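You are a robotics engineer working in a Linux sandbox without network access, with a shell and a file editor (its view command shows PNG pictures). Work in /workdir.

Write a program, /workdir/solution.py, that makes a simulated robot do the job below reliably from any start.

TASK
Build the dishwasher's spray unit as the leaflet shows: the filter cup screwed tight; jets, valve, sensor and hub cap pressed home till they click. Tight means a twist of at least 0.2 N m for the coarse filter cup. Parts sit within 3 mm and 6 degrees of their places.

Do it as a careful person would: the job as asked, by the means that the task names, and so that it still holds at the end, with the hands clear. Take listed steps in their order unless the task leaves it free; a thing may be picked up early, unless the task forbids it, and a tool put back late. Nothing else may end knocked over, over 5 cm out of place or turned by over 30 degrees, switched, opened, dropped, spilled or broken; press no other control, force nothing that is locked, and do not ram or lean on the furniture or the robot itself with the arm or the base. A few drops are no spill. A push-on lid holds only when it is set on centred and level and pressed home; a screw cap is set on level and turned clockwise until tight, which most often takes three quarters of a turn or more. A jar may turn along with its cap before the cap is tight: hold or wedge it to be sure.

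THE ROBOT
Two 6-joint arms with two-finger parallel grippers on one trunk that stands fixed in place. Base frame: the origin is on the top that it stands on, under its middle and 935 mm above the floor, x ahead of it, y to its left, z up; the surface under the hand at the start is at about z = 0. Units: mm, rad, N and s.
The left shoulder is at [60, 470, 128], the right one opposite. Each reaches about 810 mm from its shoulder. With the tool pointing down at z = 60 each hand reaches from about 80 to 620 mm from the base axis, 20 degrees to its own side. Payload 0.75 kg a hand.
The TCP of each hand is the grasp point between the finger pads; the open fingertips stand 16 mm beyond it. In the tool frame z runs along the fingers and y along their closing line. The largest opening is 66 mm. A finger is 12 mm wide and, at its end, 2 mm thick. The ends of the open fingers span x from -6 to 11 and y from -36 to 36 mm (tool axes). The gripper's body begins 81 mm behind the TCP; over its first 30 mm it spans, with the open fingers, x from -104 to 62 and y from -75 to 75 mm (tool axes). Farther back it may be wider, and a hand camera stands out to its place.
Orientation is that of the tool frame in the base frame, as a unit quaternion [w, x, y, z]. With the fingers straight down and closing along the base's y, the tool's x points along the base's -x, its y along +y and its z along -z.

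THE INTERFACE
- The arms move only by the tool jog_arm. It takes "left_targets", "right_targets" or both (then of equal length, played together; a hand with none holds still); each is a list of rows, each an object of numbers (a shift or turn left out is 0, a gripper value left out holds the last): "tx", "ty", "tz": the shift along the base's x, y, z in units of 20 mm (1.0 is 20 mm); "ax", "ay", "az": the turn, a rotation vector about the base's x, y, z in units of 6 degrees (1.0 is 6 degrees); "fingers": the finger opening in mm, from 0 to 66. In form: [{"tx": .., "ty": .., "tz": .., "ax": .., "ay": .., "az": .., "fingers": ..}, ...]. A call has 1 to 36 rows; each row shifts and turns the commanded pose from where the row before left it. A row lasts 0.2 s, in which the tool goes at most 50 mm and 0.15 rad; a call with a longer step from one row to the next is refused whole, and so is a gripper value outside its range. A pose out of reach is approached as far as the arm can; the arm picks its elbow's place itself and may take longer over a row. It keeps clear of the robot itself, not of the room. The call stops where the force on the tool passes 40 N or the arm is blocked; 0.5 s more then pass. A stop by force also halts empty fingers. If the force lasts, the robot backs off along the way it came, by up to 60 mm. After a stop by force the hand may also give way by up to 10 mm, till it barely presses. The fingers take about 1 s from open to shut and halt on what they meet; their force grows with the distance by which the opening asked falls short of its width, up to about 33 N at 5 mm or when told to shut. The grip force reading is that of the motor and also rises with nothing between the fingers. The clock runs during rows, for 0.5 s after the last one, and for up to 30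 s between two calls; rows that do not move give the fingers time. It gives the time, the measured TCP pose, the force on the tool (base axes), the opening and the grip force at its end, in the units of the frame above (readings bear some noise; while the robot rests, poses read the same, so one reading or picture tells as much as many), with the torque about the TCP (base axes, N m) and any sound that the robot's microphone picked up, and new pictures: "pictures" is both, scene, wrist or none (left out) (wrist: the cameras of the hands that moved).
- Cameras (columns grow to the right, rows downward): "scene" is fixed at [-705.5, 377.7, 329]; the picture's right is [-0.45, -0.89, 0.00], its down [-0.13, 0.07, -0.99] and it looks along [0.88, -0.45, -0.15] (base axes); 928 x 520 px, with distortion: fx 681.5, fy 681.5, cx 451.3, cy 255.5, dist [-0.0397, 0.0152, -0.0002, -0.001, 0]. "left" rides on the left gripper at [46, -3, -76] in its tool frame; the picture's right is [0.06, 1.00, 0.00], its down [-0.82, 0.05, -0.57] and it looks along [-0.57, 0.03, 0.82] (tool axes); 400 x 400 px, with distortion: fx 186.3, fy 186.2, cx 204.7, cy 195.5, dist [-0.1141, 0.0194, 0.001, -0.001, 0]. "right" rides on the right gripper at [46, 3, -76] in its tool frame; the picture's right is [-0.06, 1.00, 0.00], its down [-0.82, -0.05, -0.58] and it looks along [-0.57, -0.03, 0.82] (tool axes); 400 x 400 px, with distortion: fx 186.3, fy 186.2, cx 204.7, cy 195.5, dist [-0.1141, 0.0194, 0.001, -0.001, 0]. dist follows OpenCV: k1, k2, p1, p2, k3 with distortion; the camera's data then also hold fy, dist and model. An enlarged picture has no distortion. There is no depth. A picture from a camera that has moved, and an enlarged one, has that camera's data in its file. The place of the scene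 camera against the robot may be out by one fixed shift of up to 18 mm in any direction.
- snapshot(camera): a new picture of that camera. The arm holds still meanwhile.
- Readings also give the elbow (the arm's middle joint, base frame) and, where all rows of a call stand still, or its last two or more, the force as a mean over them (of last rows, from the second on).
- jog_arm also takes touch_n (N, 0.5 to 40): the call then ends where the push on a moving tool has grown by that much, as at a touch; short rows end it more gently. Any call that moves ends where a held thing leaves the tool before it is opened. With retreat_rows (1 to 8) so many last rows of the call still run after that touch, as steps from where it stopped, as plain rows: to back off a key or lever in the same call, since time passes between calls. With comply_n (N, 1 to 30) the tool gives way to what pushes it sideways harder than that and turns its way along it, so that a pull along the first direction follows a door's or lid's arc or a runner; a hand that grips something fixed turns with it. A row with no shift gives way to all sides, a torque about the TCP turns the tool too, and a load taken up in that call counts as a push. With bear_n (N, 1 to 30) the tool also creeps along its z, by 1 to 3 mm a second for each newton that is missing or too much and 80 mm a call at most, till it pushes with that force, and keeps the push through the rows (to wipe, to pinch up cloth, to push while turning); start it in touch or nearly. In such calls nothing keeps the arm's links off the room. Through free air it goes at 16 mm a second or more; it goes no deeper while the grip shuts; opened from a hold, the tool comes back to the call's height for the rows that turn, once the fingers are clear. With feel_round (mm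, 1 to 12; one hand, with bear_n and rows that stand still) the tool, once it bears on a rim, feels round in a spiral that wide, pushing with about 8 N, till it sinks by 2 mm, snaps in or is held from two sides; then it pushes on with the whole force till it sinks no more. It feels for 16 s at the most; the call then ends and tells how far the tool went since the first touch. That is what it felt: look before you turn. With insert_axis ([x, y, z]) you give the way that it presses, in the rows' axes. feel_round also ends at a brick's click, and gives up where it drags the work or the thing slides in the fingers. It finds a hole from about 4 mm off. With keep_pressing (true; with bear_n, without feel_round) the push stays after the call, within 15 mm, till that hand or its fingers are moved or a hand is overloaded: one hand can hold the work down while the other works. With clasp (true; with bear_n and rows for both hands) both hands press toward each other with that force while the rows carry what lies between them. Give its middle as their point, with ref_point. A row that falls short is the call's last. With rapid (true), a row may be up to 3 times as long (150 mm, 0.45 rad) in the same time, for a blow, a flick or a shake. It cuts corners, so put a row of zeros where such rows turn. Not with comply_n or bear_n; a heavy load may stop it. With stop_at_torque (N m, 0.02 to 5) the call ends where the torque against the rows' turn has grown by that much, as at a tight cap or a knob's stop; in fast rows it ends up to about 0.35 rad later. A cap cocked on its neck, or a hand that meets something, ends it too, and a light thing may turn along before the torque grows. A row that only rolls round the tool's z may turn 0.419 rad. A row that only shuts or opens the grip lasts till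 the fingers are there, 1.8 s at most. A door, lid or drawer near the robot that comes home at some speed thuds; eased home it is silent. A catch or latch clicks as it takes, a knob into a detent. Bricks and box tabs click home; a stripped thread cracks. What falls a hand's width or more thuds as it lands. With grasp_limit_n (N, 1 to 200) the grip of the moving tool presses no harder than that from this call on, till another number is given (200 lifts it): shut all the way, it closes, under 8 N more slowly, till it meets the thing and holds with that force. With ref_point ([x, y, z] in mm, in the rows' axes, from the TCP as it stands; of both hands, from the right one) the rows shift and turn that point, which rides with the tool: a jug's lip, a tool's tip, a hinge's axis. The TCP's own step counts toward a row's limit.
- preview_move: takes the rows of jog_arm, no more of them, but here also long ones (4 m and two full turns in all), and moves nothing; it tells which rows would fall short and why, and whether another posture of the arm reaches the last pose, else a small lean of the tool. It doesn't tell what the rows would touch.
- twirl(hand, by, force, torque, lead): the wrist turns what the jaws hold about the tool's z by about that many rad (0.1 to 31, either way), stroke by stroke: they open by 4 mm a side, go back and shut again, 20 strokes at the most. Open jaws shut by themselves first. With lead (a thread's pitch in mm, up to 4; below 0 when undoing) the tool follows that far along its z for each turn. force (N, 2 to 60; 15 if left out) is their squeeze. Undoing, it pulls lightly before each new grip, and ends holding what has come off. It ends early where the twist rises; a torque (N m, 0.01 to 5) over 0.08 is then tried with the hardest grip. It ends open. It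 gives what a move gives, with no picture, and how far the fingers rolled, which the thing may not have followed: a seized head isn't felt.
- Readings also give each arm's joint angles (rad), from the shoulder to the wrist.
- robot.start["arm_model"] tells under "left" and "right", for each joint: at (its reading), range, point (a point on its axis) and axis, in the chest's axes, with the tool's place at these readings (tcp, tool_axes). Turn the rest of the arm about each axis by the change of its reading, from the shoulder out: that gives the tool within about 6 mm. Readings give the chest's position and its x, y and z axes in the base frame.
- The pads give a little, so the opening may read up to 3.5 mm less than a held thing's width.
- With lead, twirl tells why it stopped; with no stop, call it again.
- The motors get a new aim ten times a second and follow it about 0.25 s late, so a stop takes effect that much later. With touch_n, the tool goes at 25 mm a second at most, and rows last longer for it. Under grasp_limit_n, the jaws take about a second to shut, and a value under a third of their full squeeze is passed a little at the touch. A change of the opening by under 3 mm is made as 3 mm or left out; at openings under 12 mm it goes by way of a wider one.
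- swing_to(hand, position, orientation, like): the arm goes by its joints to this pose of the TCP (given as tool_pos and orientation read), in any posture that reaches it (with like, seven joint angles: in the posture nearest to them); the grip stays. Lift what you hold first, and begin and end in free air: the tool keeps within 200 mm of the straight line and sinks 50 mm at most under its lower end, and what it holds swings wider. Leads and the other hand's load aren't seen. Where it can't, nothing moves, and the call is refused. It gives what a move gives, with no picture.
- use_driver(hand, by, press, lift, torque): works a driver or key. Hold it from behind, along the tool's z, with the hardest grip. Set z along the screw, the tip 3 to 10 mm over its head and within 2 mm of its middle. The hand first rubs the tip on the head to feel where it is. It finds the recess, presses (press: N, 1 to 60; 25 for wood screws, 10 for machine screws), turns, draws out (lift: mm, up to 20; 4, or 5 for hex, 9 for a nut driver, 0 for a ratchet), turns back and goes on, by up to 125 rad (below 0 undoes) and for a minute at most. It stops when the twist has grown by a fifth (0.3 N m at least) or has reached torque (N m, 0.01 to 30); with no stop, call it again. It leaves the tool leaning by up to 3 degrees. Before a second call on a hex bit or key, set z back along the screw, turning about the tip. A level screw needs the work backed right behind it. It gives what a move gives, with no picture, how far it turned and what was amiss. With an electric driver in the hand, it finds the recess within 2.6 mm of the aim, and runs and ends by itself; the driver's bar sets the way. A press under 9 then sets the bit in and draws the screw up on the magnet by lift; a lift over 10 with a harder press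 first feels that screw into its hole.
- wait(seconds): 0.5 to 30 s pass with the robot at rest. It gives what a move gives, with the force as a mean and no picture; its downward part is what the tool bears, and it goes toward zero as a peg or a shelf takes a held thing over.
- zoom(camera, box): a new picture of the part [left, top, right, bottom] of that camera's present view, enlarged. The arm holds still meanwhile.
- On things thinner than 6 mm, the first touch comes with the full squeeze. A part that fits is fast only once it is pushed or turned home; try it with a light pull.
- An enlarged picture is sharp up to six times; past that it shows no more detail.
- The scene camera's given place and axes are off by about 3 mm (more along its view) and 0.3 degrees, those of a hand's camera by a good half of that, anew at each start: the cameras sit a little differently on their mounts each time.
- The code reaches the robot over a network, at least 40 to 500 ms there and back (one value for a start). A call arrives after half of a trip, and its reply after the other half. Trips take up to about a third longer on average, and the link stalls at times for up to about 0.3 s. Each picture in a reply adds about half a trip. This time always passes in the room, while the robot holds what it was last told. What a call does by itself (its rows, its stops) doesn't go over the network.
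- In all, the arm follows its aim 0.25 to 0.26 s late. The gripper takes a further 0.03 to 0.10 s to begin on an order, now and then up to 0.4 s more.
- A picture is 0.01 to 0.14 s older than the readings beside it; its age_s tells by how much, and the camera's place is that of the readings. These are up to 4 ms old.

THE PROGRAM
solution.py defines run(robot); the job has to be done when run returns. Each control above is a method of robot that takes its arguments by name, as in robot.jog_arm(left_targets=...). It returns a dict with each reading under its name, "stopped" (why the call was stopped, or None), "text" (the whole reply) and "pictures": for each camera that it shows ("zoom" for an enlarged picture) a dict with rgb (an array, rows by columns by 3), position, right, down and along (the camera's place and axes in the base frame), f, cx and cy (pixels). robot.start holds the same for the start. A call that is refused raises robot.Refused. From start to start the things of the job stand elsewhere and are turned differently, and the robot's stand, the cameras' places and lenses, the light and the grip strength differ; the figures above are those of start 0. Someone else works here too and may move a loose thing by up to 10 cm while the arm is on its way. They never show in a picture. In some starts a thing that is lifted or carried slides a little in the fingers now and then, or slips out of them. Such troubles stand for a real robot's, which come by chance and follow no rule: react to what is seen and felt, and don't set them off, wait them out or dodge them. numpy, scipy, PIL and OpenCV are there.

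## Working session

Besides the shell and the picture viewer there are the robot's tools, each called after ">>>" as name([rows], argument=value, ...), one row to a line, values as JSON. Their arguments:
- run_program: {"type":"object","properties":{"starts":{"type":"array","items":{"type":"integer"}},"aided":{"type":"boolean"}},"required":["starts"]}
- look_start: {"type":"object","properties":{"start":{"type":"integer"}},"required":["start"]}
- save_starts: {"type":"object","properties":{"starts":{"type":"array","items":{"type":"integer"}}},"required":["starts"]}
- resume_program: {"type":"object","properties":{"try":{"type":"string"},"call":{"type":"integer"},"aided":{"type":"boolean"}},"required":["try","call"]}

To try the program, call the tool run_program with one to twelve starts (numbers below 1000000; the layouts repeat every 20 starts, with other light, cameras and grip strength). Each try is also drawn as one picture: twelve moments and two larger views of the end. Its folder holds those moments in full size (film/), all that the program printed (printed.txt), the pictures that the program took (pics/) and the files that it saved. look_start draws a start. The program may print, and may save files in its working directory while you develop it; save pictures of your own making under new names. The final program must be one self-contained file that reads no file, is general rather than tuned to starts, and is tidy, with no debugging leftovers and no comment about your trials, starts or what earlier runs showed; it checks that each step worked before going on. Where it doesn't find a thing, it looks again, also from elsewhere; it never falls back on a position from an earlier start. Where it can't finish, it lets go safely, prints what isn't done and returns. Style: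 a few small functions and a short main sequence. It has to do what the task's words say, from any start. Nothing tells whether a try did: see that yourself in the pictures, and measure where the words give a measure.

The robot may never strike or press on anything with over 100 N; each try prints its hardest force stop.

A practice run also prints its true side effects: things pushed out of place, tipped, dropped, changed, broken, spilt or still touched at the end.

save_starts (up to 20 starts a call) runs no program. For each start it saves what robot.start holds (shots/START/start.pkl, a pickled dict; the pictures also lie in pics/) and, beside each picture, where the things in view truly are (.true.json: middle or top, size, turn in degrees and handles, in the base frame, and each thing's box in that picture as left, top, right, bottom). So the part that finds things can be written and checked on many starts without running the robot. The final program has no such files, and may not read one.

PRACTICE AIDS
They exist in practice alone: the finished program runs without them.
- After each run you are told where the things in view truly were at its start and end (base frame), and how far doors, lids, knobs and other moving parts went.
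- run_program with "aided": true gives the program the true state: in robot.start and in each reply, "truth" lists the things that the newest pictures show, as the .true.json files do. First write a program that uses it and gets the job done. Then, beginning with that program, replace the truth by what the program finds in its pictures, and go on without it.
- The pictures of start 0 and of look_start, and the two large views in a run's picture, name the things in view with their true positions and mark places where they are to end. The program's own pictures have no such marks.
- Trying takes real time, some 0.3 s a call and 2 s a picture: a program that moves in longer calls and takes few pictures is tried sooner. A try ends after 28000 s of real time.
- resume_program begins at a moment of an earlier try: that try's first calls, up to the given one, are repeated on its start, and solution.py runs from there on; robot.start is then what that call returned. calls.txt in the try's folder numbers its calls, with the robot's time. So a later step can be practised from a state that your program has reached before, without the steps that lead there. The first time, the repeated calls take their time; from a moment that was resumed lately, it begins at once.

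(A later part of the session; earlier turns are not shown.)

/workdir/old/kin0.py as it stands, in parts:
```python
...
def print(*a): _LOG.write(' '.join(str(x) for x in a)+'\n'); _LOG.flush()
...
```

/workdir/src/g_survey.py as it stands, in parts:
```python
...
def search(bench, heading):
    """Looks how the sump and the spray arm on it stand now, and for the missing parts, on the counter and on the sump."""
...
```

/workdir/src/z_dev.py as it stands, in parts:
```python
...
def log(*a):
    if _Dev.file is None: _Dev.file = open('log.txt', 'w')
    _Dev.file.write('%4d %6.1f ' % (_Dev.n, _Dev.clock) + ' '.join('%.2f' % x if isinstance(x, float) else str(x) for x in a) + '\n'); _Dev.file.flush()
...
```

```bash
cd /workdir && cat src/e_room.py src/d_hand.py
```

```text
# ---------------------------------------------------------------- keeping clear of things

HAND_BODY = (((-74, (-19, 19), (-75, 75)), (-98, (-24, 24), (-75, 75))),                                    # rail
             ((-73, (40, 61), (-9, 9)), (-93, (30, 62), (-12, 12)), (-110, (20, 50), (-12, 12))),           # camera
             ((-97, (-104, -100), (-22, 22)), (-118, (-114, -40), (-22, 22)), (-138, (-75, -40), (-22, 22))),  # bracket
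             ((-98, (-36, 32), (-40, 40)), (-140, (-38, 32), (-30, 30))))                                   # motor
ARM_BASE = Shape('arm base', [Solid(0, 100, 108), Solid(0, 190, 86)])     # as far as the robot keeps its hands off it
MAST = Shape('mast', [Solid(0, 62, 48), Solid(0, 160, 35, x=-5), Solid(0, 500, 40, x=-35)])
FIXTURES = [Thing(MAST, pose())] + [Thing(ARM_BASE, pose(shoulder(side) * (1, 1, 0))) for side in SIDES.values()]
UNSEEN = grid(steps(100, 700, 15), steps(-700, 700, 15), [135])     # what is kept clear of until the counter is known


class Bench:
    """The two hands and all that is known to be on the counter."""

    def __init__(self, robot):
        self.readings = dict(robot.start)
        self.hands = [Hand(robot, self, name) for name in SIDES]
        self.sump, self.loose, self.heard = None, [], ''
        self.first_views = []
        self.site = None       # where those views show the sump
        self.errand = None     # the hand that set out last, and where to
        self.setbacks = 0      # how many tries in a row have gone wrong
        self.clutter = UNSEEN
        self.daring = 0        # grows while there is no room: the margins shrink, and the clutter is taken to be so much lower

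    @property
    def things(self):
        return FIXTURES + self.loose + (self.sump.family() if self.sump else [])

    def besides(self, *these):
        return [thing for thing in self.things if thing not in these]

    def fitted(self, shape):
        return next((thing for thing in self.sump.family() if thing.shape is shape), None)

    def mishaps_at(self, frame):
        return sum(norm((mishap - frame)[:2, 3]) < 30 for hand in self.hands for mishap in hand.mishaps)

    def lacks(self, shape):
        return sum(thing.shape is shape for thing in self.things) < KIT.count(shape)


@cache
def hand_points(opening):
    """Points (tool frame) that stand for the hand, and how far each is to keep from things."""
    finger = np.vstack([cloud(FINGER[:2], 7), cloud(FINGER[1:], 14)]) + opening / 2 * Y
    points = np.vstack([finger, finger * (1, -1, 1)] + [cloud(slices, 19) for slices in HAND_BODY])
    return points, np.minimum(0.8 + 0.07 * (16 - points[:, 2]), 10)


def wide(opening):
    """The opening through which a hand looks before it works with this one."""
    return np.clip(opening + 9, 34, 66)


def link_points(side, q):
    """Points along the middle of the upper arm, and of the forearm up to the hand."""
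    tool, places, _ = chain(side, q)
    return np.linspace(places[1], places[2], 12), np.vstack([np.linspace(places[2], places[4], 12), put(tool, -165 * Z)])


def strain(side, tools):
    """How awkward each pose is for the arm; infinite if it is out of reach."""
    q, tilt = joints_for(side, tools), np.arccos(np.clip(-tools[:, 2, 2], -1, 1))
    is_reached = np.all((q > LOWEST + 0.14) & (q < HIGHEST - 0.14), 1) & (q[:, 4] > 0.25) & (tilt < 60 * DEG)
    terms = tilt / 0.8, 0.5 / (q[:, 2] - 0.19), q[:, 3] / 2.5, 0.35 / (q[:, 4] + 0.01), q[:, 5] / 4
    return np.where(is_reached, np.square(terms).sum(0), np.inf)


class Space:
    """The room that a hand has while the other one stands at a given pose, or else at home."""

    def __init__(self, hand, other_tool=None, without=(), extras=()):
        other, other_tool = hand.other, hand.other.home if other_tool is None else other_tool
        forearm = link_points(other.side, joints_for(other.side, other_tool))[1]
        self.hand, self.things = hand, [*hand.bench.besides(hand.held, *without), *extras]
        self.tree = cKDTree(np.vstack([hand.bench.clutter - hand.bench.daring * Z, put(other_tool, hand_points(20)[0])]
                                      + [forearm + 35 * way for way in (X, Y, Z, -X, -Y, -Z)]))

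    def distance(self, points):
        return np.minimum(clearance(points, self.things), self.tree.query(points, distance_upper_bound=76)[0] - 6)

    def gaps(self, tool, opening):
        """How far the points of hand and forearm are from things at this pose, and how far they are to keep."""
        points, margins = hand_points(round(opening))
        points = put(tool, points)
        upper_arm, forearm = link_points(self.hand.side, joints_for(self.hand.side, tool))
        is_too_low = np.any(points[:, 2] < margins - 3 * bool(self.hand.held))
        if is_too_low or cKDTree(np.vstack([upper_arm, forearm[:-5]])).query(points)[0].min() < 45:
            return 0 * margins, margins
        return np.r_[self.distance(points), self.distance(forearm).min() - 32], np.r_[margins, 10]

    def room(self, tool, opening):
        """How many times over the arm has the room that it needs at this pose."""
        return np.divide(*self.gaps(tool, opening)).min()

    def leeway(self, tool, opening):
        """How many mm the arm, with what it holds, has to spare at this pose."""
        hand = self.hand
        load = put(tool @ inv(hand.grasp), hand.held.shape.points) if hand.held else put(tool, [PINCH])
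        return min(np.subtract(*self.gaps(tool, opening)).min(), self.distance(load).min() + 5, load[:, 2].min() + 5)

    def easiest(self, tools, opening, rise):
        """The pose, out of these, that is best reached from this far above, and what it costs."""
        strains = np.maximum(strain(self.hand.side, tools), strain(self.hand.side, pose(rise * Z) @ tools))
        for mishap in self.hand.mishaps:
            strains += 4 * (norm((tools - mishap)[:, :2, 3], axis=1) < 25) * (norm((tools - mishap)[:, :3, :3], axis=(1, 2)) < 0.25)
        best, least = None, np.inf
        for i in np.argsort(strains):
            if strains[i] + 0.2 >= least:
                break
            room = self.room(tools[i], opening)
            if room > 1:
                room = min(room, *(self.room(up(tools[i], height), wide(opening)) for height in (rise, 75)))
            cost = strains[i] + 1.5 * max(0, 2.5 - room) ** 2
            if room > 1 and cost < least:
                best, least = tools[i], cost
        return best, least


def climb(hand, q, level):
    """Joint angles that take the tool up to that level: straight while the arm reaches, then from the shoulder."""
    tool, path = hand.true_pose(q, hand.errors), [q]
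    for rise in np.arange(25, level - tool[2, 3] + 13, 25):
        q = hand.joints_at(up(tool, rise))
        path.append(q if q is not None and q[2] > 0.5 and q[4] > 0.2 else path[-1] - (0, 0.045, 0, 0, 0, 0))
    return path


def route(hand, target, opening):
    """Joint angles for the clearest way to the target: up, across (with the arm drawn in, if need be) and down."""
    space, start, end = Space(hand, hand.other.tool), hand.joints, hand.joints_at(target)
    best, least, limit = None, np.inf, -hand.bench.daring / 6

    def leeways(path, width=max(hand.opening, opening)):
        return np.array([space.leeway(hand.true_pose(q, hand.errors), width) for q in path])

    if end is None:
        raise Trouble('out of reach')
    for via in [], [np.r_[q[0], hand.joints_at(hand.home)[1:5], q[5]] for q in (start, end)]:
        for level in (0, 90, 130, 170, 210, 250, 300):
            out, back = climb(hand, start, level), climb(hand, end, level)
            corners = [out[-1], *via, back[-1]]
            across = leeways(np.vstack([steps(a, b, (0.03, 0.03, 0.04, 0.08, 0.08, 0.12)) for a, b in zip(corners, corners[1:])]))
            risk = norm(np.maximum(18 - across, 0))
            if risk < least and across.min() > limit and np.all(np.r_[leeways(out[2:]), leeways(back[1:], opening)] > limit - 4):
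                best, least = out + corners + back[::-1], risk
            if least == 0:
                return best
    if best is None:
        raise NoRoom('no clear way for the %s hand' % hand.name)
    return best


def travel(hand, target, opening=None, alone=True):
    """Takes the hand to the target through free air. If it is to work alone, the other hand goes home first."""
    if alone:
        park(hand.other)
    if not hand.aim_is_known:
        hand.follow(climb(hand, hand.joints, min(hand.tool[2, 3] + 60, 230)))
        hand.swing(hand.joints)
    hand.bench.errand = hand, target
    path = route(hand, target, opening or hand.opening)
    hand.follow(path, opening)
    if norm(gap(hand.tool, target)[:3]) > 8:
        hand.follow(path[-1:])
    if norm(gap(hand.tool, target)[:3]) > 10:
        hand.forget_aim()
        raise Trouble('the %s hand did not arrive' % hand.name)


def park(hand):
    if norm(gap(hand.tool, hand.home)[:3]) > 20:
        travel(hand, hand.home, alone=False)


# ---------------------------------------------------------------- one hand

# How far the readings may be out: joint zeros, sag per N m, the camera's mount, the arm's stand.
ERROR_SPREAD = np.r_[[2 * DEG] * 6, np.multiply((0, 0.1, 0.2, 1, 1, 0), DEG), 2, 2, 2, [0.3 * DEG] * 3,
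                     2, 2, 2, 0.3 * DEG, 0.3 * DEG, 0]
STIFFNESS = np.array([95, 240, 210, 50, 55, 25])                   # N m per rad
STICTION = np.array([0.0048, 0.003, 0.0098, 0.0028, 0.0028, 0.0075])  # rad that a joint stays short of its aim
LEAD = np.array([-STICTION, STICTION])
GRIND = np.array([0, 0.0014, 0, 0, 0, 0])                          # more of that per N m of the arm's weight
DROOP = np.array([0, 0.003, 0.003, 0.02, 0.009, 0])                # rad per N m of the arm's weight
ROW_KEYS, ROW_UNITS = ('tx', 'ty', 'tz', 'ax', 'ay', 'az'), np.repeat((20, 6 * DEG), 3)
ROW_GRAIN = np.repeat((0.1, 0.01 * DEG), 3)                        # what the robot rounds a row to
PINCH = np.array([2.0, 0, 16])                                     # the point between the fingertips (tool frame)
FINGER = ((16, (-3, 7), (0, 2.5)), (-32, (-21, 19), (5, 24)), (-48, (-27, 27), (7, 28)), (-74, (-19, 19), (8, 28)))


def reading_pose(at, *axes):
    return pose(at, Rotation.from_matrix(np.transpose(axes)).as_rotvec())


def finger_blinds(opening):
    """Corners (tool frame) of what the hand hides from its camera, with a small margin."""
    finger = np.vstack([grid(np.add(xs, (-1, 1.5)), np.add(ys, (opening / 2 - 1.2, opening / 2 + 1.5)), [z + 1])
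                        for z, xs, ys in FINGER])
    return [finger, finger * (1, -1, 1), grid((-19, 0), np.linspace(-75, 75, 9), (-72, -90))]


class Hand:
    """Moves one arm in true poses, making up for the errors of its readings and for its soft, sticky joints."""

    def __init__(self, robot, bench, name):
        self.robot, self.bench, self.readings, self.name, self.side = robot, bench, bench.readings, name, SIDES[name]
        tool = reading_pose(robot.start[name + '_tool_pos'], *robot.start['arm_model'][name]['tool_axes'])
        self.picture = robot.start['pictures'][name]
        self.mount = inv(tool) @ reading_pose(*(self.picture[key] for key in ('position', 'right', 'down', 'along')))
        self.errors = np.zeros(len(ERROR_SPREAD))
        self.lead = LEAD
        self.forget_aim()
        self.home = pose((290, -400 * self.side, 230)) @ attitude(0)
        self.held = self.grasp = self.picked_at = None
        self.mishaps = []      # the poses at which a step went wrong

    def forget_aim(self):
        self.aim, self.aim_is_known = self.joints, False
        self.command = chain(self.side, self.aim)[0]

    def call(self, control, **arguments):
        try:
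            reply = getattr(self.robot, control)(**arguments)
        except self.robot.Refused as refusal:
            reply = {'stopped': str(refusal), 'text': ''}
        self.readings.update(reply)
        self.bench.heard += ''.join(line for line in reply['text'].splitlines() if 'heard' in line)
        if self.held:
            self.held.pose = self.tool @ inv(self.grasp)
        if reply['stopped']:
            for hand in self.bench.hands:
                if hand is self or hand.name + '_targets' in arguments:
                    hand.forget_aim()
            raise Trouble(reply['stopped'])
        return reply

    @property
    def joints(self):
        """The joint readings, sharpened by the finer reading of the tool's place."""
        q = np.delete(self.readings[self.name + '_joint angles'], 2)
        tool, places, axes = chain(self.side, q)
        levers = np.cross(axes, tool[:3, 3] - places).T
        return q + np.linalg.lstsq(levers, self.readings[self.name + '_tool_pos'] - tool[:3, 3], rcond=0.05)[0]

    @property
    def other(self):
        return next(hand for hand in self.bench.hands if hand is not self)

    @property
    def opening(self):
        return self.readings[self.name + '_opening']

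    @property
    def tool(self):
        return self.true_pose(self.joints, self.errors)

    def above(self, tool):
        return self.tool[2, 3] - tool[2, 3]

    def true_pose(self, q, errors, torques=None):
        torques = weight_torques(self.side, q) if torques is None else torques
        return pose(errors[18:21], errors[21:]) @ chain(self.side, q + errors[:6] + errors[6:12] * torques)[0]

    def lens(self, errors):
        return pose(errors[12:15], errors[15:18]) @ self.mount

    def joints_at(self, tool):
        """The joint readings at which the tool truly has this pose, or None if it is out of reach."""
        q = joints_for(self.side, inv(pose(self.errors[18:21], self.errors[21:])) @ tool)
        readings = q - self.errors[:6] - self.errors[6:12] * weight_torques(self.side, q)
        return readings if q[2] > LOWEST[2] and np.all((readings > LOWEST) & (readings < HIGHEST)) else None

    def aim_for(self, q, way):
        """What the motors must aim at for the joints to come to rest at q, coming that way."""
        share, weight = np.clip(0.5 + way / 0.003, 0, 1), weight_torques(self.side, q)
        return q - DROOP * weight + (2 * share - 1) * GRIND * abs(weight) + (1 - share) * self.lead[0] + share * self.lead[1]

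    def swing(self, q):
        self.aim = self.aim_for(q, q - self.joints)
        self.command = chain(self.side, self.aim)[0]
        self.call('swing_to', hand=self.name, position=self.command[:3, 3].tolist(), like=np.insert(self.aim, 2, 0).tolist(),
                  orientation=np.roll(Rotation.from_matrix(self.command[:3, :3]).as_quat(), 1).tolist())
        self.aim_is_known = True

    def rows(self, aims):
        """The rows that take the motors through these aims: one for each, or more where they lie far apart."""
        rows = []
        for aim in aims:
            number, excess = 1, 1.0
            while excess >= 1:
                number = int(np.ceil(number * excess))
                frames = [chain(self.side, q)[0] for q in np.linspace(self.aim, aim, number + 1)]
                excess = max((norm(gap(a, b).reshape(2, 3), axis=1) / (45, 0.14)).max() for a, b in zip(frames, frames[1:]))
            for frame in frames[1:]:
                step = (gap(self.command, frame) / ROW_GRAIN).round() * ROW_GRAIN
                rows.append(dict(zip(ROW_KEYS, (step / ROW_UNITS).tolist())))
                self.command = moved(self.command, step)
            self.aim = aim
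        return rows

    def jog(self, aims, fingers=None, **options):
        rows = self.rows(aims)
        if fingers is not None:
            rows[0]['fingers'] = float(fingers)
        for i in range(0, len(rows), 36):
            self.call('jog_arm', **{self.name + '_targets': rows[i:i + 36]}, **options)

    def load(self, q, force):
        """How much farther the motors must aim for the fingertips to push with this force."""
        tool, places, axes = chain(self.side, q)
        return np.cross(axes, put(tool, 20 * Z) - places) @ force / 1000 / STIFFNESS

    def follow(self, path, fingers=None):
        """Goes through these joint angles and comes to rest at the last."""
        aims, rest = [], self.joints
        for q in path:
            if q is None:
                raise Trouble('out of reach')
            aims.append(self.aim_for(q, q - rest))
            rest = np.clip(rest, q - 0.0015, q + 0.0015)
        self.jog(aims + [aims[-1], self.aim_for(q, 0)], fingers)

    def glide(self, target, stride=20, fingers=None):
        """Goes straight to the pose, at first about stride mm a row and then ever more slowly."""
        start = self.tool
        step = gap(start, target)
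        number = int(2 * max(norm(step[:3]) / stride, norm(step[3:]) / 0.13)) + 2
        self.follow([self.joints_at(moved(start, (1 - left ** 2) * step)) for left in np.arange(number)[::-1] / number], fingers)

    def settle(self, target, within=0.5, tries=5, **options):
        """Glides through free air till the pose is met, learning how far the joints stay behind."""
        for _ in range(tries):
            before = self.joints
            self.glide(target, **options)
            q = self.joints_at(target)
            went = np.array([q - before < -0.002, q - before > 0.002])
            self.lead = np.clip(self.lead + 0.15 * went * np.clip(q - self.joints, -0.005, 0.005), LEAD - 0.004, LEAD + 0.004)
            if norm(gap(self.tool, target)[:3] * (1, 1, 0.4)) < within:
                break

    def grip(self, opening, **options):
        self.jog([self.aim], opening, **options)
        return self.opening

    def look(self, points=None):
        """A picture, enlarged on these points if there are any."""
        if points is None:
            picture = self.call('snapshot', camera=self.name)['pictures'][self.name]
        else:
            pixels = View(self.picture, self.tool @ self.lens(self.errors)).pixels(points)
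            half = np.clip(np.ptp(pixels, axis=0).max() / 2 + 12, 34, 199)
            middle = np.clip((pixels.min(0) + pixels.max(0)) / 2, half, 400 - half)
            box = np.r_[middle - half, middle + half].round().astype(int).tolist()
            picture = self.call('zoom', camera=self.name, box=box)['pictures']['zoom']
        return self.view(picture, self.joints, self.opening)

    def view(self, picture, q, opening):
        tool = self.true_pose(q, self.errors)
        view = View(picture, tool @ self.lens(self.errors), [put(tool, blind) for blind in finger_blinds(opening)])
        view.hand, view.tool, view.source = self, tool, (picture, q, opening)
        return view


def calibrate(hands, sightings, sump):
    """Finds the errors of the arms' readings and the sump's place from sightings (view, fit) of the sump."""
    notes = []
    for view, found in sightings:
        spread = inv(found.certainty + 1e-6 * np.eye(6)) + np.diag([0.3] * 3 + [0.001] * 3) ** 2
        q = view.source[1]
        notes.append((view.hand, q, weight_torques(view.hand.side, q), inv(view.camera) @ found.pose,
                      np.linalg.cholesky(inv(spread)).T))

    def unpack(x):
        return moved(sump, np.r_[x[:2], 0, 0, 0, x[2] * DEG]), dict(zip(hands, x[3:].reshape(len(hands), -1) * ERROR_SPREAD))

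    def misses(x):
        place, errors = unpack(x)
        return np.concatenate([weigh @ gap(place, hand.true_pose(q, errors[hand], torques) @ hand.lens(errors[hand]) @ seen)
                               for hand, q, torques, seen, weigh in notes] + [x[3:]])

    x = np.zeros(3 + len(hands) * len(ERROR_SPREAD))
    for loss in 'linear', 'soft_l1':
        x = least_squares(misses, x, x_scale=10, loss=loss, f_scale=2, max_nfev=60).x
    place, errors = unpack(x)
    log('calibrated', float((misses(x) ** 2).sum()))
    for hand in hands:
        hand.errors = errors[hand]
    return place
```

```bash
cd /workdir && ./rg 036_start69 835 900 'push|lower|above' 150 | head -70; ./rg 036_start69 1040 1090 'push|lower|above' 150 | head -40; cat tools/cramp.py; ls runs/036_start69 | grep -v '^v' | grep -v '^d0' | head -70 | paste -sd' '
```

```text
835 grip 12.50 33.10
837 see wash jet 0.58 61
837 in hand [-0.2 0.7 0.8 -0.1 0.4 -0.2]
837 disc wash jet 2.21 1.20 lying facing 0.95 
837 plan wash jet 2.10 L45 > seat-50
837 DROP wash jet 2 16
838 DROPPED at [363.2 246.4 86.7]
838 TROUBLE forced drop of wash jet
875 sump again [1.1 -0.1 0 0 0 -0.1]
875 arm again 0.52 [0.9 -1.6 -0.2 0 0 0 ]
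875 found 6 []
875 === step cpu 217
875 plan wash jet 23.13 (278,161,24) > Le90 > (110,90,0) > L45 > seat-50
878 see wash jet 0.68 149 [0 0 0 0 0 -0.]
881 at grasp [-0.2 0.3 -1 0.2 0.1 0 ]
882 grip 17.90 32.20
884 see wash jet 0.55 101
884 in hand [-0.6 1 -1.2 0.4 0 0.3]
884 plan wash jet 10.91 Le90 > (110,90,0) > L45 > seat-50
886 see wash jet 0.62 102
886 in hand [0 0.2 -0.1 0.4 0 0.2]
888 set down [-1 0.6 0.2 0 0.2 -0.1]
890 plan wash jet 3.69 (108,90,0) > L45 > seat-50
892 see wash jet 0.81 127 [-0.1 0 0 0 0 0 ]
892 disc wash jet 2.95 1.20 lying facing 0.83 
896 at grasp [-0.1 0 0.7 0 0 0.1]
897 grip 12.50 33.00
899 see wash jet 0.60 60
899 in hand [0.1 0.5 1.2 -0.2 0.4 -0.5]
899 disc wash jet 2.76 1.20 lying facing 0.95 
899 plan wash jet 2.10 L45 > seat-50
1044 * jog_arm heard: snap
1048 FITTED wash jet True 0.63 94 [0.4 0.6 -0.2 -11.3 1 0.1] guide 0.42 70 [-1 0.1 -0.4]
1049 === step cpu 295
1049 TROUBLE no way to take the wash jet to its place
1052 === step cpu 297
1052 TROUBLE no way to take the wash jet to its place
1086 sump again [0.3 -0.6 0 0 0 0.1]
1086 arm again 0.50 [6.1 -3.6 0 0 0 -1.5]
1086 found 3 []
1086 === step cpu 312
1086 TROUBLE no way to take the wash jet to its place
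"""cramp.py RUN:n ... : what blocks the best grasps of loose pegs that have no room"""
import sys; sys.path.insert(0,'/workdir/tools')
from cp import *
from collections import Counter
for a in sys.argv[1:]:
    run,n=a.split(':'); b=load(run,int(n)); plot(b,k=.8); print('##',a,g6(np.eye(4),b.sump.pose))
    for part in b.loose:
        if not part.shape.disc or stays_in_reach(b,part,part): continue
        print(part.shape.name,part.middle,'axis %.0f'%(bearing(part.axis)/DEG),'to sump %.0f'%clearance(part.points+30*Z,[b.sump]).min())
        for b.daring in 0,27:
            R=[]
            for h in b.hands:
                sp=Space(h,without=[part])
                for g in grasps(part.shape)+cramped_grasps(part.shape):
                    T=Hold(h,g).tools(part); op=part.shape.gape(g)
                    for t,c in zip(T,np.maximum(strain(h.side,T),strain(h.side,pose(RISE*Z)@T))):
                        if c==np.inf: continue
                        w=min(((sp.room(up(t,z),o),z,o) for z,o in ((0,op),(RISE,wide(op)),(75,wide(op)))))
                        G,M=sp.gaps(up(t,w[1]),w[2]); i=np.argmin(G/M); P=hand_points(round(w[2]))[0]; p=put(up(t,w[1]),P[min(i,len(P)-1)])
                        th=min(sp.things,key=lambda x:clearance(p[None],[x])[0]); nm=th.shape.name if clearance(p[None],[th])[0]<=G[i]+.01 else 'clutter'
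                        if G.any(): R.append((w[0],h.name,'tilt %.0f'%(np.arccos(-t[2,2])/DEG),'z',w[1],'op',w[2],'gap %.1f'%G[i],P[min(i,len(P)-1)],nm,p))
            R.sort(key=lambda r:-r[0])
            for r in R[:4]: print('   daring',b.daring,'%.2f'%r[0],*r[1:])
        b.daring=0
calls.pkl calls.txt d1018.png d1030.png film film.png log.txt map0072.png map0166.png map0210.png map0607.png map0735.png map0875.png map1086.png map1122.png map1158.png map1194.png map1230.png map1266.png pics printed.txt s0072.pkl s0112.pkl s0166.pkl s0252.pkl s0279.pkl s0301.pkl s0329.pkl s0350.pkl s0395.pkl s0422.pkl s0467.pkl s0489.pkl s0607.pkl s0628.pkl s0650.pkl s0678.pkl s0735.pkl s0772.pkl s0827.pkl s0875.pkl s0925.pkl s0979.pkl s1049.pkl s1052.pkl s1086.pkl s1122.pkl s1158.pkl s1194.pkl s1230.pkl s1266.pkl solution.py start.pkl
```

```bash
cd /workdir && cat tools/cp.py; sed -i 's/grasps(part.shape)+cramped_grasps(part.shape):/grasps(part.shape)+[x.grasp for x in cramped_holds(h,part.shape)]:/' tools/cramp.py; python3 tools/cramp.py 036_start69:1086; grep -E "plan wash|FITTED|DROP" runs/036_start69/log.txt | cut -c1-110 | tail -32
```

```text
"""load(run, n) -> Bench restored from a checkpoint, offline"""
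import sys,time; sys.path.insert(0,'/workdir/tools')
import show
from show import *
L=[]; show.log=lambda *a: L.append(a)
src=open('/workdir/src/z_dev.py').read()
exec('import pickle as _pickle\n'+src[src.index('def g6'):src.index('class _Spy')]+src[src.index('def tell'):src.index('def crop')]+src[src.index('def _pack'):src.index('def checkpoint')]+src[src.index('def restore'):src.index('_init = ')],show.__dict__)
from show import *
class R:
    class Refused(Exception): pass
    def __init__(s,start): s.start=start
def load(run,n=None):
    d=rundir(run); b=Bench(R(pickle.load(open(d+'/start.pkl','rb')))); f=sorted(glob.glob(d+'/s0*.pkl')+glob.glob(d+'/s1*.pkl'))
    f=[x for x in f if n is None or int(x[-8:-4])<=n][-1]; show.restore(b,f); b.d=d; return b
def at_call(b,n):
    for c in calls(b.d)[:n]: b.readings.update({k:v for k,v in c[2].items() if k.startswith(('left','right'))})
def plot(b,tools=(),out='/workdir/tmp/a.png',k=1.0):
    W=int(1300*k);H=int(800*k); im=np.full((H,W,3),255,np.uint8); px=lambda p:np.c_[(600-p[:,1])*k,(750-p[:,0])*k].round().astype(np.int32)
    for p,u in zip(b.clutter,px(b.clutter)): cv2.circle(im,tuple(u.tolist()),2,(int(255-p[2]*.9),150,int(p[2]*.9)),-1)
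    for t in b.things:
        for so in t.shape.solids: cv2.polylines(im,[cv2.convexHull(px(put(t.pose,so.corners())))],True,(0,130,0))
    for h,T in tools:
        for u in px(put(T,hand_points(20)[0])): cv2.circle(im,tuple(u.tolist()),1,(0,0,255) if h.side>0 else (255,0,0),-1)
        for seg in link_points(h.side,joints_for(h.side,T)): cv2.polylines(im,[px(seg)],False,(0,0,0),2)
    cv2.imwrite(out,im)
def views_of(b,lo,hi):
    out=[]
    for n in range(lo,hi+1):
        w=calls(b.d)[n-1][2].get('view')
        if w: out.append(next(h for h in b.hands if h.name==w['hand']).view(*getview(b.d,n).source))
    return out
## 036_start69:1086 [ 281.53 -133.19    0.     -0.     -0.   -169.93]
wash jet [390.36 129.84   7.  ] axis -22 to sump 70
   daring 0 -0.07 left tilt 15 z 30 op 34 gap -0.5 [ 61.  -9. -73.] clutter [440.18  95.39 122.88]
   daring 0 -0.07 left tilt 15 z 30 op 34 gap -0.5 [ 61.  -9. -73.] clutter [440.18  95.39 122.88]
   daring 0 -0.07 left tilt 15 z 30 op 34 gap -0.5 [ 61.  -9. -73.] clutter [440.18  95.39 122.88]
   daring 0 -0.07 left tilt 15 z 30 op 34 gap -0.5 [ 61.  -9. -73.] clutter [440.18  95.39 122.88]
   daring 27 -0.04 left tilt 45 z 30 op 34 gap -0.4 [-104.  -22.  -97.] clutter [458.41   4.26  97.59]
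   daring 27 -0.04 right tilt 45 z 30 op 34 gap -0.4 [-104.  -22.  -97.] clutter [458.41   4.26  97.59]
   daring 27 -0.11 left tilt 46 z 30 op 34 gap -1.0 [ 32. -40. -98.] clutter [440.18 228.01  90.04]
   daring 27 -0.13 left tilt 39 z 30 op 34 gap -1.1 [-24.  75. -98.] clutter [443.69 247.57  82.04]
 678 1464.8 plan wash jet 6.60 (362,49,-128) > L52 > seat-50
 688 1488.2 plan wash jet 2.24 L51 > seat-50
 696 1506.8 DROP wash jet 8 20
 697 1509.9 DROPPED at [382.   84.5 199.9]
 735 1574.5 plan wash jet 3.74 (231,114,-111) > L52 > seat-120
 743 1606.7 plan wash jet 2.36 L51 > seat-120
 771 1660.4 FITTED wash jet True 0.86 97 [-0.5  0.5 -0.5  1.5  1.3 -0.1] guide 0.51 117 [-0.8  2.1 -0.7]
 772 1664.5 plan wash jet 5.69 (426,-360,179) > R39 > seat-50
 775 1680.1 plan wash jet 11.20 (427,-356,0) > R90 > (200,0,29) > L45 > seat-85
 785 1709.6 plan wash jet 10.97 R90 > (200,0,29) > L45 > seat-85
 792 1735.5 plan wash jet 3.67 (200,0,30) > L45 > seat-85
 801 1759.6 plan wash jet 2.09 L45 > seat-85
 826 1807.7 FITTED wash jet True 0.92 87 [ 0.   0.5 -0.5  1.2  0.5  0.1] guide 0.67 62 [-1.   1.  -1.1]
 827 1811.7 plan wash jet 3.73 (332,156,-160) > L45 > seat-50
 837 1836.5 plan wash jet 2.10 L45 > seat-50
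 837 1836.5 DROP wash jet 2 16
 838 1839.1 DROPPED at [363.2 246.4  86.7]
 875 1897.1 plan wash jet 23.13 (278,161,24) > Le90 > (110,90,0) > L45 > seat-50
 884 1944.4 plan wash jet 10.91 Le90 > (110,90,0) > L45 > seat-50
 890 1966.2 plan wash jet 3.69 (108,90,0) > L45 > seat-50
 899 1986.3 plan wash jet 2.10 L45 > seat-50
 924 2035.2 FITTED wash jet True 0.86 97 [-0.   0.6 -0.4  1.4  0.5 -0. ] guide 0.69 65 [-1.2 -0.1 -0.9]
 925 2039.3 plan wash jet 5.41 (245,179,-59) > R45 > seat85
 928 2050.9 plan wash jet 11.59 (246,182,119) > L90 > (245,45,180) > L52 > seat50
 936 2079.8 plan wash jet 11.36 L90 > (245,45,180) > L52 > seat50
 942 2099.8 plan wash jet 4.03 (245,44,179) > L52 > seat50
 952 2119.3 plan wash jet 2.74 L51 > seat50
 978 2169.1 FITTED wash jet True 0.90 89 [-0.6  0.5 -0.2  1.6  1.4  0.1] guide 0.72 85 [ 0.3  0.6 -1.7]
 979 2173.1 plan wash jet 4.19 (287,332,-65) > L45 > seat85
 988 2203.9 plan wash jet 2.53 L44 > seat85
1019 2265.7 plan wash jet 2.52 L45 > seat120
1048 2322.8 FITTED wash jet True 0.63 94 [  0.4   0.6  -0.2 -11.3   1.    0.1] guide 0.42 70 [-1.   0.1 -0.4]
```

View /workdir/runs/036_start69/map1086.png

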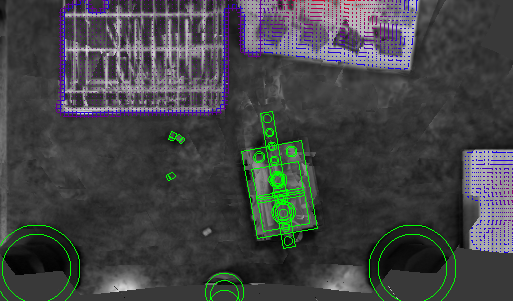

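```bash
cd /workdir && cat tools/drops.py && python3 tools/drops.py 'runs/0[0-3]*' 2>&1 | cut -c1-170 | tail -50
```

```text
import sys,re; sys.path.insert(0,'/workdir/tools')
from show import *
for d in sorted(sum((glob.glob('/workdir/runs/'+g) for g in sys.argv[1:]),[])):
    T=open(d+'/log.txt').read().split('\n'); plan=''; seen=set()
    for i,l in enumerate(T):
        if ' plan ' in l: plan=re.search(r'plan ([a-z ]+) ',l)[1]
        if '*' in l and ('left the tool' in l or 'thud' in l):
            n=int(l.split()[0]); c=calls(d)[n-1]; h=[k[:-8] for k in c[1] if k.endswith('_targets')][0]; prev=next(x[2] for x in calls(d)[:n-1][::-1] if h+'_tool_pos' in x[2])
            f=next((x for x in T[i:] if ' found ' in x),''); cand=[x for x in T[i:T.index(f,i) if f else i] if '.cand' in x and 'True' in x][:1]
            print(d[-11:],n,plan,re.search(r'row \d+|thud',l)[0],'/',len(c[1][h+'_targets']),np.round(prev[h+'_tool_pos']),np.round(c[2][h+'_tool_pos']),'->',re.findall(r'\[.*\]',''.join(cand)),f.split('found')[-1])
```

```bash
cd /workdir && cat src/a_geom.py src/c_vision.py; cat smoke
```

```text
"""Builds the dishwasher's spray unit in the leaflet's order, guided by the two hand cameras."""
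from contextlib import suppress
from dataclasses import dataclass, field
from functools import cache
from heapq import heappop, heappush
from itertools import combinations, count, cycle

import cv2
import numpy as np
from numpy.linalg import inv, norm
from scipy.optimize import least_squares
from scipy.spatial import cKDTree
from scipy.spatial.transform import Rotation

X, Y, Z = np.eye(3)
DEG = np.pi / 180


class Trouble(Exception):
    """A step did not work."""


class NoRoom(Trouble):
    """A step can't be done while keeping as clear of things as is wished."""


# ---------------------------------------------------------------- poses (4 x 4 matrices, mm)

def pose(at=(0, 0, 0), turn=(0, 0, 0)):
    out = np.eye(4)
    out[:3, :3], out[:3, 3] = cv2.Rodrigues(np.array(turn, float))[0], at
    return out


def put(frame, points):
    return np.asarray(points) @ frame[:3, :3].T + frame[:3, 3]


def moved(frame, step):
    """The frame shifted by step[:3] and turned about its origin by step[3:], in the outer axes."""
    out = pose(turn=step[3:]) @ frame if len(step) > 3 else frame.copy()
    out[:3, 3] = frame[:3, 3] + step[:3]
    return out


def up(frame, rise):
    return moved(frame, rise * Z)


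def gap(start, end):
    """The step that takes one frame to the other."""
    return np.r_[end[:3, 3] - start[:3, 3], Rotation.from_matrix(end[:3, :3] @ start[:3, :3].T).as_rotvec()]


def unit(v):
    return v / (norm(v, axis=-1, keepdims=True) + 1e-12)


def bearing(v):
    return np.arctan2(v[..., 1], v[..., 0])


def turns(number):
    return np.arange(number) * 2 * np.pi / number


@cache
def spins(number):
    return np.array([pose(turn=angle * Z) for angle in turns(number)])


def circle(x, y, z, r):
    return spins(36)[:, :3, 0] * r + (x, y, z)


def steps(start, end, stride):
    return np.linspace(start, end, int(np.ceil(np.max(abs(np.subtract(end, start)) / stride))) + 1)


def grid(*axes):
    return np.stack(np.meshgrid(*axes, indexing='ij'), -1).reshape(-1, len(axes)).astype(float)


# ---------------------------------------------------------------- the arms' geometry

SIDES = {'left': -1, 'right': 1}
UPPER_ARM, ELBOW_CRANK, FOREARM, HAND_LENGTH = 305.9, 0.1966, 300.0, 199.8
LOWEST = np.array([-3.05, -1.81, 0.2, -3.05, -1.83, -3.05])
HIGHEST = np.array([3.05, 1.22, 3.1, 3.05, 2.19, 3.05])


def attitude(heading, tilt=0.0):
    """The tool pointing down, then tilted toward the heading about the line on which its fingers close."""
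    return pose(turn=heading * Z) @ pose(turn=(np.pi - tilt) * Y)


def shoulder(side):
    return np.array([60.0, -470 * side, 128])


def chain(side, q):
    """The tool's pose, and each joint's place and axis."""
    axes = (side * Z, Y, Y, side * Z, Y, side * Z)
    links = (shoulder(side), 0 * Z, UPPER_ARM * (np.sin(ELBOW_CRANK) * X + np.cos(ELBOW_CRANK) * Z),
             FOREARM * Z, 0 * Z, 0 * Z)
    frame, joints = np.eye(4), []
    for link, axis, angle in zip(links, axes, q):
        frame = frame @ pose(link, axis * angle)
        joints.append((frame[:3, 3], frame[:3, :3] @ axis))
    return frame @ pose(HAND_LENGTH * Z), *np.swapaxes(joints, 0, 1)


def joints_for(side, tool):
    """The joint angles for one tool pose or many. Where the arm is too short, the elbow is stretched past its limit."""
    wrist = tool[..., :3, 3] - HAND_LENGTH * tool[..., :3, 2] - shoulder(side)
    bend = np.arccos(np.clip(((wrist ** 2).sum(-1) - UPPER_ARM ** 2 - FOREARM ** 2) / (2 * UPPER_ARM * FOREARM), -1, 1))
    lean = np.arccos(unit(wrist)[..., 2]) - np.arctan2(FOREARM * np.sin(bend), UPPER_ARM + FOREARM * np.cos(bend))
    rest = Rotation.from_euler('zy', -np.stack([bearing(wrist), lean + bend], -1)).as_matrix() @ tool[..., :3, :3]
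    return np.stack([side * bearing(wrist), lean - ELBOW_CRANK, bend + ELBOW_CRANK, side * bearing(rest[..., 2]),
                     np.arccos(np.clip(rest[..., 2, 2], -1, 1)), side * np.arctan2(rest[..., 2, 1], -rest[..., 2, 0])], -1)


def weight_torques(side, q):
    """What the arm's own weight asks of each joint (N m)."""
    tool, places, axes = chain(side, q)
    lumps = ((2, 8.7, places[2]), (3, 4.0, places[3]), (6, 7.4, put(tool, (-12, 0, -120))))
    return sum((np.arange(6) < n) * np.cross(axes, at - places)[:, 2] * -weight / 1000 for n, weight, at in lumps)


# ---------------------------------------------------------------- measuring in a picture

class View:
    """A picture with the camera's pose, and the pixels that the fingers leave free."""

    def __init__(self, picture, camera, blinds=()):
        self.rgb = cv2.GaussianBlur(picture['rgb'].astype(np.float32), (0, 0), 0.7)
        self.camera, self.eye = camera, camera[:3, 3]
        self.f, self.centre = picture['f'], np.array([picture['cx'], picture['cy']])
        self.lens = picture.get('dist', (0, 0, 0, 0))[:4]
        self.free = np.zeros(self.rgb.shape[:2], np.uint8)
        self.free[3:-3, 3:-3] = 1
        self.free = self.free_of(blinds)

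    def free_of(self, bodies):
        """The free pixels that none of these bodies, given by their corners, covers."""
        free = self.free.copy()
        for corners in bodies:
            corners = corners[(corners - self.eye) @ self.camera[:3, 2] > 5]
            if len(corners):
                cv2.fillConvexPoly(free, cv2.convexHull(self.pixels(corners).round().astype(np.int32)), 0)
        return free

    def pixels(self, points):
        x, y, z = np.moveaxis((points - self.eye) @ self.camera[:3, :3], -1, 0)
        x, y = x / np.maximum(z, 1), y / np.maximum(z, 1)
        (k1, k2, p1, p2), r2 = self.lens, np.minimum(x * x + y * y, 4)
        stretch = 1 + r2 * (k1 + k2 * r2) + 2 * (p2 * x + p1 * y)
        return self.f * np.stack([x * stretch + p2 * r2, y * stretch + p1 * r2], -1) + self.centre

    def sample(self, pixels, image=None):
        image = self.rgb if image is None else image
        values = cv2.remap(image, np.float32(pixels).reshape(len(pixels), -1, 2), None, cv2.INTER_LINEAR)
        return values.reshape(pixels.shape[:-1] + image.shape[2:])

    def shows(self, points):
        return self.sample(self.pixels(points), self.free) > 0

    def scale(self, point):
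        """Pixels to the millimetre at that point."""
        return self.f / max((point - self.eye) @ self.camera[:3, 2], 20)


def unhidden(view, points, things):
    """Which of the points the camera sees past the fingers and the things."""
    rays = unit(view.eye - points)
    at_feet = [((thing.at - points) @ thing.axis + 0.45) / np.maximum(rays @ thing.axis, 0.01) for thing in things]
    ways = np.c_[np.tile(np.geomspace(1.2, 130, 40), (len(points), 1)), np.clip(at_feet, 1.2, 200).T]
    ways = np.minimum(ways, norm(view.eye - points, axis=1, keepdims=True))
    return view.shows(points) & (clearance(points[:, None] + rays[:, None] * ways[..., None], things).min(1) > -0.25)


def edges(view, thing, others=()):
    """Points on the thing's visible edges (in its frame), their outward picture normals and their tints."""
    shape, found = thing.shape, []
    loops = [(solid.corners(), solid.tint, True) for solid in shape.solids if solid.tint is not None]
    if (view.eye - thing.at) @ thing.axis > shape.height:
        loops += [(points, tint, False) for points, tint in shape.rims]
    for points, tint, is_outline in loops:
        pixels = view.pixels(put(thing.pose, points))
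        order = cv2.convexHull(np.float32(pixels), returnPoints=False)[:, 0]
        order = np.r_[order, order[0]]
        way = np.r_[0, np.cumsum(norm(np.diff(pixels[order], axis=0), axis=1))]
        stops = np.linspace(0, way[-1], int(np.clip(way[-1] / 4, 16, 80)), endpoint=False)
        here, ahead, behind = (np.transpose([np.interp((stops + d) % way[-1], way, c) for c in points[order].T])
                               for d in (0, 1, -1))
        tangent = unit(view.pixels(put(thing.pose, ahead)) - view.pixels(put(thing.pose, behind)))
        found.append(np.c_[here, tangent[:, 1], -tangent[:, 0], np.tile(tint, (len(here), 1))])
    found = np.vstack(found)
    found = found[unhidden(view, put(thing.pose, found[:, :3]), [thing, *others])]
    return found[:, :3], found[:, 3:5], found[:, 5:]


def contrast(view, pixels, normals, tints, width=0.8):
    """How strongly the picture changes across the edges: toward their tint, or in any way if they have none."""
    step = view.sample(pixels - width * normals[:, None]) - view.sample(pixels + width * normals[:, None])
    plain = np.sqrt((step ** 2).mean(-1))
    strength = np.where(tints.any(1)[:, None], np.maximum((step * tints[:, None]).sum(-1), 0), plain)
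    return strength * view.sample(pixels, view.free)


def best_shift(view, pixels, normals, tints, reach):
    """The shift in the picture, within reach, that lays the edges on the most contrast."""
    stride = max(1.0, reach / 12)
    shifts = grid(*[np.arange(-np.ceil(reach / stride), np.ceil(reach / stride) + 1) * stride] * 2)
    strength = contrast(view, pixels[:, None] + shifts, normals, tints, stride)
    return shifts[np.argmax((strength / (strength + 25)).mean(0) * (1 - 0.15 * (shifts ** 2).sum(1) / reach ** 2))]


def nearest_edges(view, pixels, normals, tints, reach):
    """For each point: how far along its normal the likeliest picture edge lies, and how much that counts."""
    offsets = np.arange(-2 * reach - 1, 2 * reach + 1.01, 0.5)
    strength = contrast(view, pixels[:, None] + normals[:, None] * offsets[:, None], normals, tints)
    before, middle, after = strength[:, :-2], strength[:, 1:-1], strength[:, 2:]
    peaks = middle * (middle >= before) * (middle > after) * (before * after > 0)
    pick = np.arange(len(pixels)), np.argmax(peaks * np.exp(-0.5 * (offsets[1:-1] / reach) ** 2), 1)
    fine = 0.25 * (before - after)[pick] / np.minimum((before - 2 * middle + after)[pick], -1e-6)
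    return offsets[1:-1][pick[1]] + np.clip(fine, -0.5, 0.5), peaks[pick] ** 2 / (peaks[pick] ** 2 + 36)


@dataclass
class Fit:
    score: float = 0.0                # the share of the visible edges that the picture bears out
    pose: np.ndarray = None
    count: int = 0                    # how many edge points were visible
    certainty: np.ndarray = None      # information matrix of a step from the pose

    def __lt__(self, other):
        return self.score < other.score

    @property
    def is_sure(self):
        return self.score > 0.7 and self.count > 72


def fit(view, thing, doubt, search=0.0, others=()):
    """Fits the thing's edges to the picture. doubt: the spread of its pose (6, or 6 x n); search: mm to look around."""
    doubt = np.diag(doubt) if np.ndim(doubt) == 1 else doubt
    start, state, shift = thing.pose, np.zeros(doubt.shape[1]), np.zeros(2)
    scale = view.scale(thing.middle)
    for reach in np.geomspace(np.clip(1.5 * scale, 2.5, 8), np.clip(0.3 * scale, 0.9, 2), 6):
        points, normals, tints = edges(view, thing, others)
        if len(points) < 10:
            return Fit(0.0, start)
        points = put(thing.pose, points)
        pixels = view.pixels(points)
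        if search:
            shift = best_shift(view, pixels, normals, tints, search * scale)
        offsets, weights = nearest_edges(view, pixels + shift, normals, tints, reach)
        slopes = np.transpose([((view.pixels(points + 0.1 * axis) - pixels) * normals).sum(1) / 0.1 for axis in (X, Y, Z)])
        slopes = np.c_[slopes, np.cross(points - thing.at, slopes)]
        levers, wanted, misses = slopes @ doubt, offsets + normals @ shift, offsets
        for _ in range(4):
            trust = weights / (1 + (misses / reach) ** 2) ** 2 / reach ** 2
            step = np.linalg.solve(levers.T * trust @ levers + np.eye(len(state)), levers.T * trust @ wanted - state)
            misses = wanted - levers @ step
        state, shift, search = state + step, np.zeros(2), 0
        thing = Thing(thing.shape, moved(start, doubt @ state))
    return Fit(np.mean(weights * (abs(misses) < reach)), thing.pose, len(points), slopes.T * trust @ slopes)
#!/bin/bash
# smoke RUN... : offline logic test, two at a time
cd /workdir; bash build.sh; [ -n "$EXTRA" ] && cat $EXTRA >> solution.py; printf '%s\n' "$@" | xargs -P2 -n1 python3 tools/fake.py
for r in "$@"; do echo "# $r"; grep -A40 CRASH tmp/fake$r/log.txt | grep -v '\^\|~~' | tail -9; grep -E "TROUBLE|END|found" tmp/fake$r/log.txt; done
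```

```bash
cd /workdir && python3 - <<'E'
import glob,re,collections
n=0; C=collections.Counter()
for d in sorted(glob.glob('runs/0*')):
    try: T=open(d+'/log.txt').read().split('\n')
    except: continue
    fitted=sum('FITTED' in l for l in T); n+=fitted; plan=''
    for l in T:
        m=re.search(r' plan ([a-z ]+) ',l)
        if m: plan=m[1]
        if '*' in l and 'left the tool' in l:
            C[plan]+=1; print(d[5:],l.split()[0],plan,re.search(r'row \d+',l)[0],'thud' if 'thud' in l else '', 'BUILT' if 'built' in open(d+'/printed.txt').read() else 'no')
print(n/18,'try equivalents',C)
E
```

```text
025_start3 430 spray arm row 6  no
028_start39 208 strainer row 10 thud BUILT
028_start40 198 filter cup row 6  no
028_start40 404 hub seal row 1  no
028_start42 290 hub seal row 3  no
028_start42 291 hub seal row 1  no
028_start46 330 hub seal row 3  BUILT
028_start46 331 hub seal row 3  BUILT
028_start47 1017 drive jet row 6  BUILT
030_start53 1377 hub cap row 5  no
031_start52 521 wash jet row 8 thud BUILT
031_start61 387 wash jet row 30  BUILT
031_start61 452 wash jet row 5  BUILT
031_start61 583 wash jet row 5 thud BUILT
031_start61 1096 drive jet row 20 thud BUILT
031_start62 912 drive jet row 6  BUILT
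036_start71 461 spray arm row 6  no
48.111111111111114 try equivalents Counter({'hub seal': 5, 'wash jet': 4, 'drive jet': 3, 'spray arm': 2, 'strainer': 1, 'filter cup': 1, 'hub cap': 1})
```

```bash
cd /workdir && ./rg 036_start71 450 520 'push|lower|above' 190 | head -40; echo; ./rg 025_start3 420 475 'push|lower|above' 190 | head -30; python3 tools/drops.py '025_start3' '036_start71' '028_start40' '028_start47' '031_start62' '036_start69'; ls runs/036_start71/film
```

```text
450 set down [0.1 0.5 0.1 0 0 0.1]
452 plan spray arm 0.81 (545,-241,up) > R0 > seat0
455 see spray arm 0.73 223 [0 0 0 0 0 -0.]
457 at grasp [0.2 0.1 -0.1 0.1 0 -0.3]
458 grip 43.40 28.80
460 see spray arm 0.70 231
460 in hand [0.2 0 -0.3 0.1 -0.3 -0.1]
460 plan spray arm 0.34 R0 > seat0
461 * jog_arm stopped in row 6 (right hand): the held thing left the tool; the commanded pose is now the measured one stopped in row 6 (right hand): the held thing left the tool; the command
461 TROUBLE stopped in row 6 (right hand): the held thing left the tool; the commanded pose is now the measured one
498 sump again [0.3 0.9 0 0 0 0.2]
498 found 11 []
498 === step cpu 105
498 plan drive jet 0.46 (200,180,-59) > L90 > (200,180,-59)
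501 see drive jet 0.76 134 [0 0 0 0 0 -0.]
504 at grasp [0 -0.3 -0.3 -0.1 0.1 -0.1]
505 grip 12.60 29.40
507 see drive jet 0.79 79
507 in hand [0.6 0.2 -0.3 0 0.4 -0.6]
507 plan drive jet 0.24 L90 > (200,180,-59)
509 see drive jet 0.80 78
509 in hand [0 0 0 0 0.2 -0.2]
511 set down [-0.2 0 0 -0.1 0 -0.1]
513 plan spray arm 1.18 (532,-242,up) > R0 > seat0
516 see spray arm 0.16 229 [0.1 -0.2 0 0 0 0 ]
516 TROUBLE the spray arm is not where it was

420 set down [0 -0.3 -0.3 -0.3 0.1 -0.1]
422 plan spray arm 0.66 (494,-231,up) > R0 > seat0
424 see spray arm 0.85 216 [0 0 -0.4 0 0 0 ]
428 at grasp [-0.3 -0.5 0 -0.1 0.1 -0.1]
429 grip 43.20 33.20
430 * jog_arm stopped in row 6 (right hand): the held thing left the tool; the commanded pose is now the measured one stopped in row 6 (right hand): the held thing left the tool; the command
430 TROUBLE stopped in row 6 (right hand): the held thing left the tool; the commanded pose is now the measured one
467 found 11 []
467 === step cpu 75
467 plan spray arm 0.67 (497,-232,up) > R0 > seat0
469 see spray arm 0.80 220 [0 0 -0.4 0.1 0 0 ]
471 at grasp [-0.6 -0.2 0.4 0 0 0 ]
472 grip 43.20 32.50
474 see spray arm 0.74 231 [0 0.2 -0.3 0.1 -0.2 -0.1]
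474 in hand [-0.2 0 0.3 0.2 -0.1 0.1]
474 plan spray arm 0.32 R0 > seat0
/025_start3 430 spray arm row 6 / 8 [ 494. -227.   19.] [ 494. -227.   49.] -> ['[ 497.1 -232.3    8.9]']  11 []
028_start40 198 filter cup row 6 / 18 [ 228. -397.   73.] [ 225. -380.  129.] -> ['[ 219.1 -418.7   26. ]']  14 []
028_start40 404 hub seal row 1 / 3 [300. -76. 124.] [301. -65. 100.] -> ['[ 8.7 82.4  4. ]']  13 []
028_start47 1017 drive jet row 6 / 8 [112. 124.  46.] [111. 121.  30.] -> ['[110.9 134.5   7. ]']  1 []
031_start62 912 drive jet row 6 / 9 [153. 133.  52.] [158. 131.  33.] -> ['[158.9 133.6   7. ]']  1 []
036_start69 569 spray arm thud / 16 [ 509. -213.   48.] [ 328. -132.  184.] -> ['[ 517.9 -266.4    8.9]']  11 []
036_start69 697 wash jet thud / 11 [294. 403. 228.] [382.  92. 211.] -> ['[390.4 129.8   7. ]']  8 []
036_start71 461 spray arm row 6 / 18 [ 538. -247.   50.] [ 539. -247.  160.] -> ['[ 532.1 -242.5    9.2]']  11 []
00_0s.png
01_40s.png
02_88s.png
03_194s.png
04_277s.png
05_382s.png
06_535s.png
07_739s.png
08_964s.png
09_1192s.png
10_1407s.png
11_1633s.png
```

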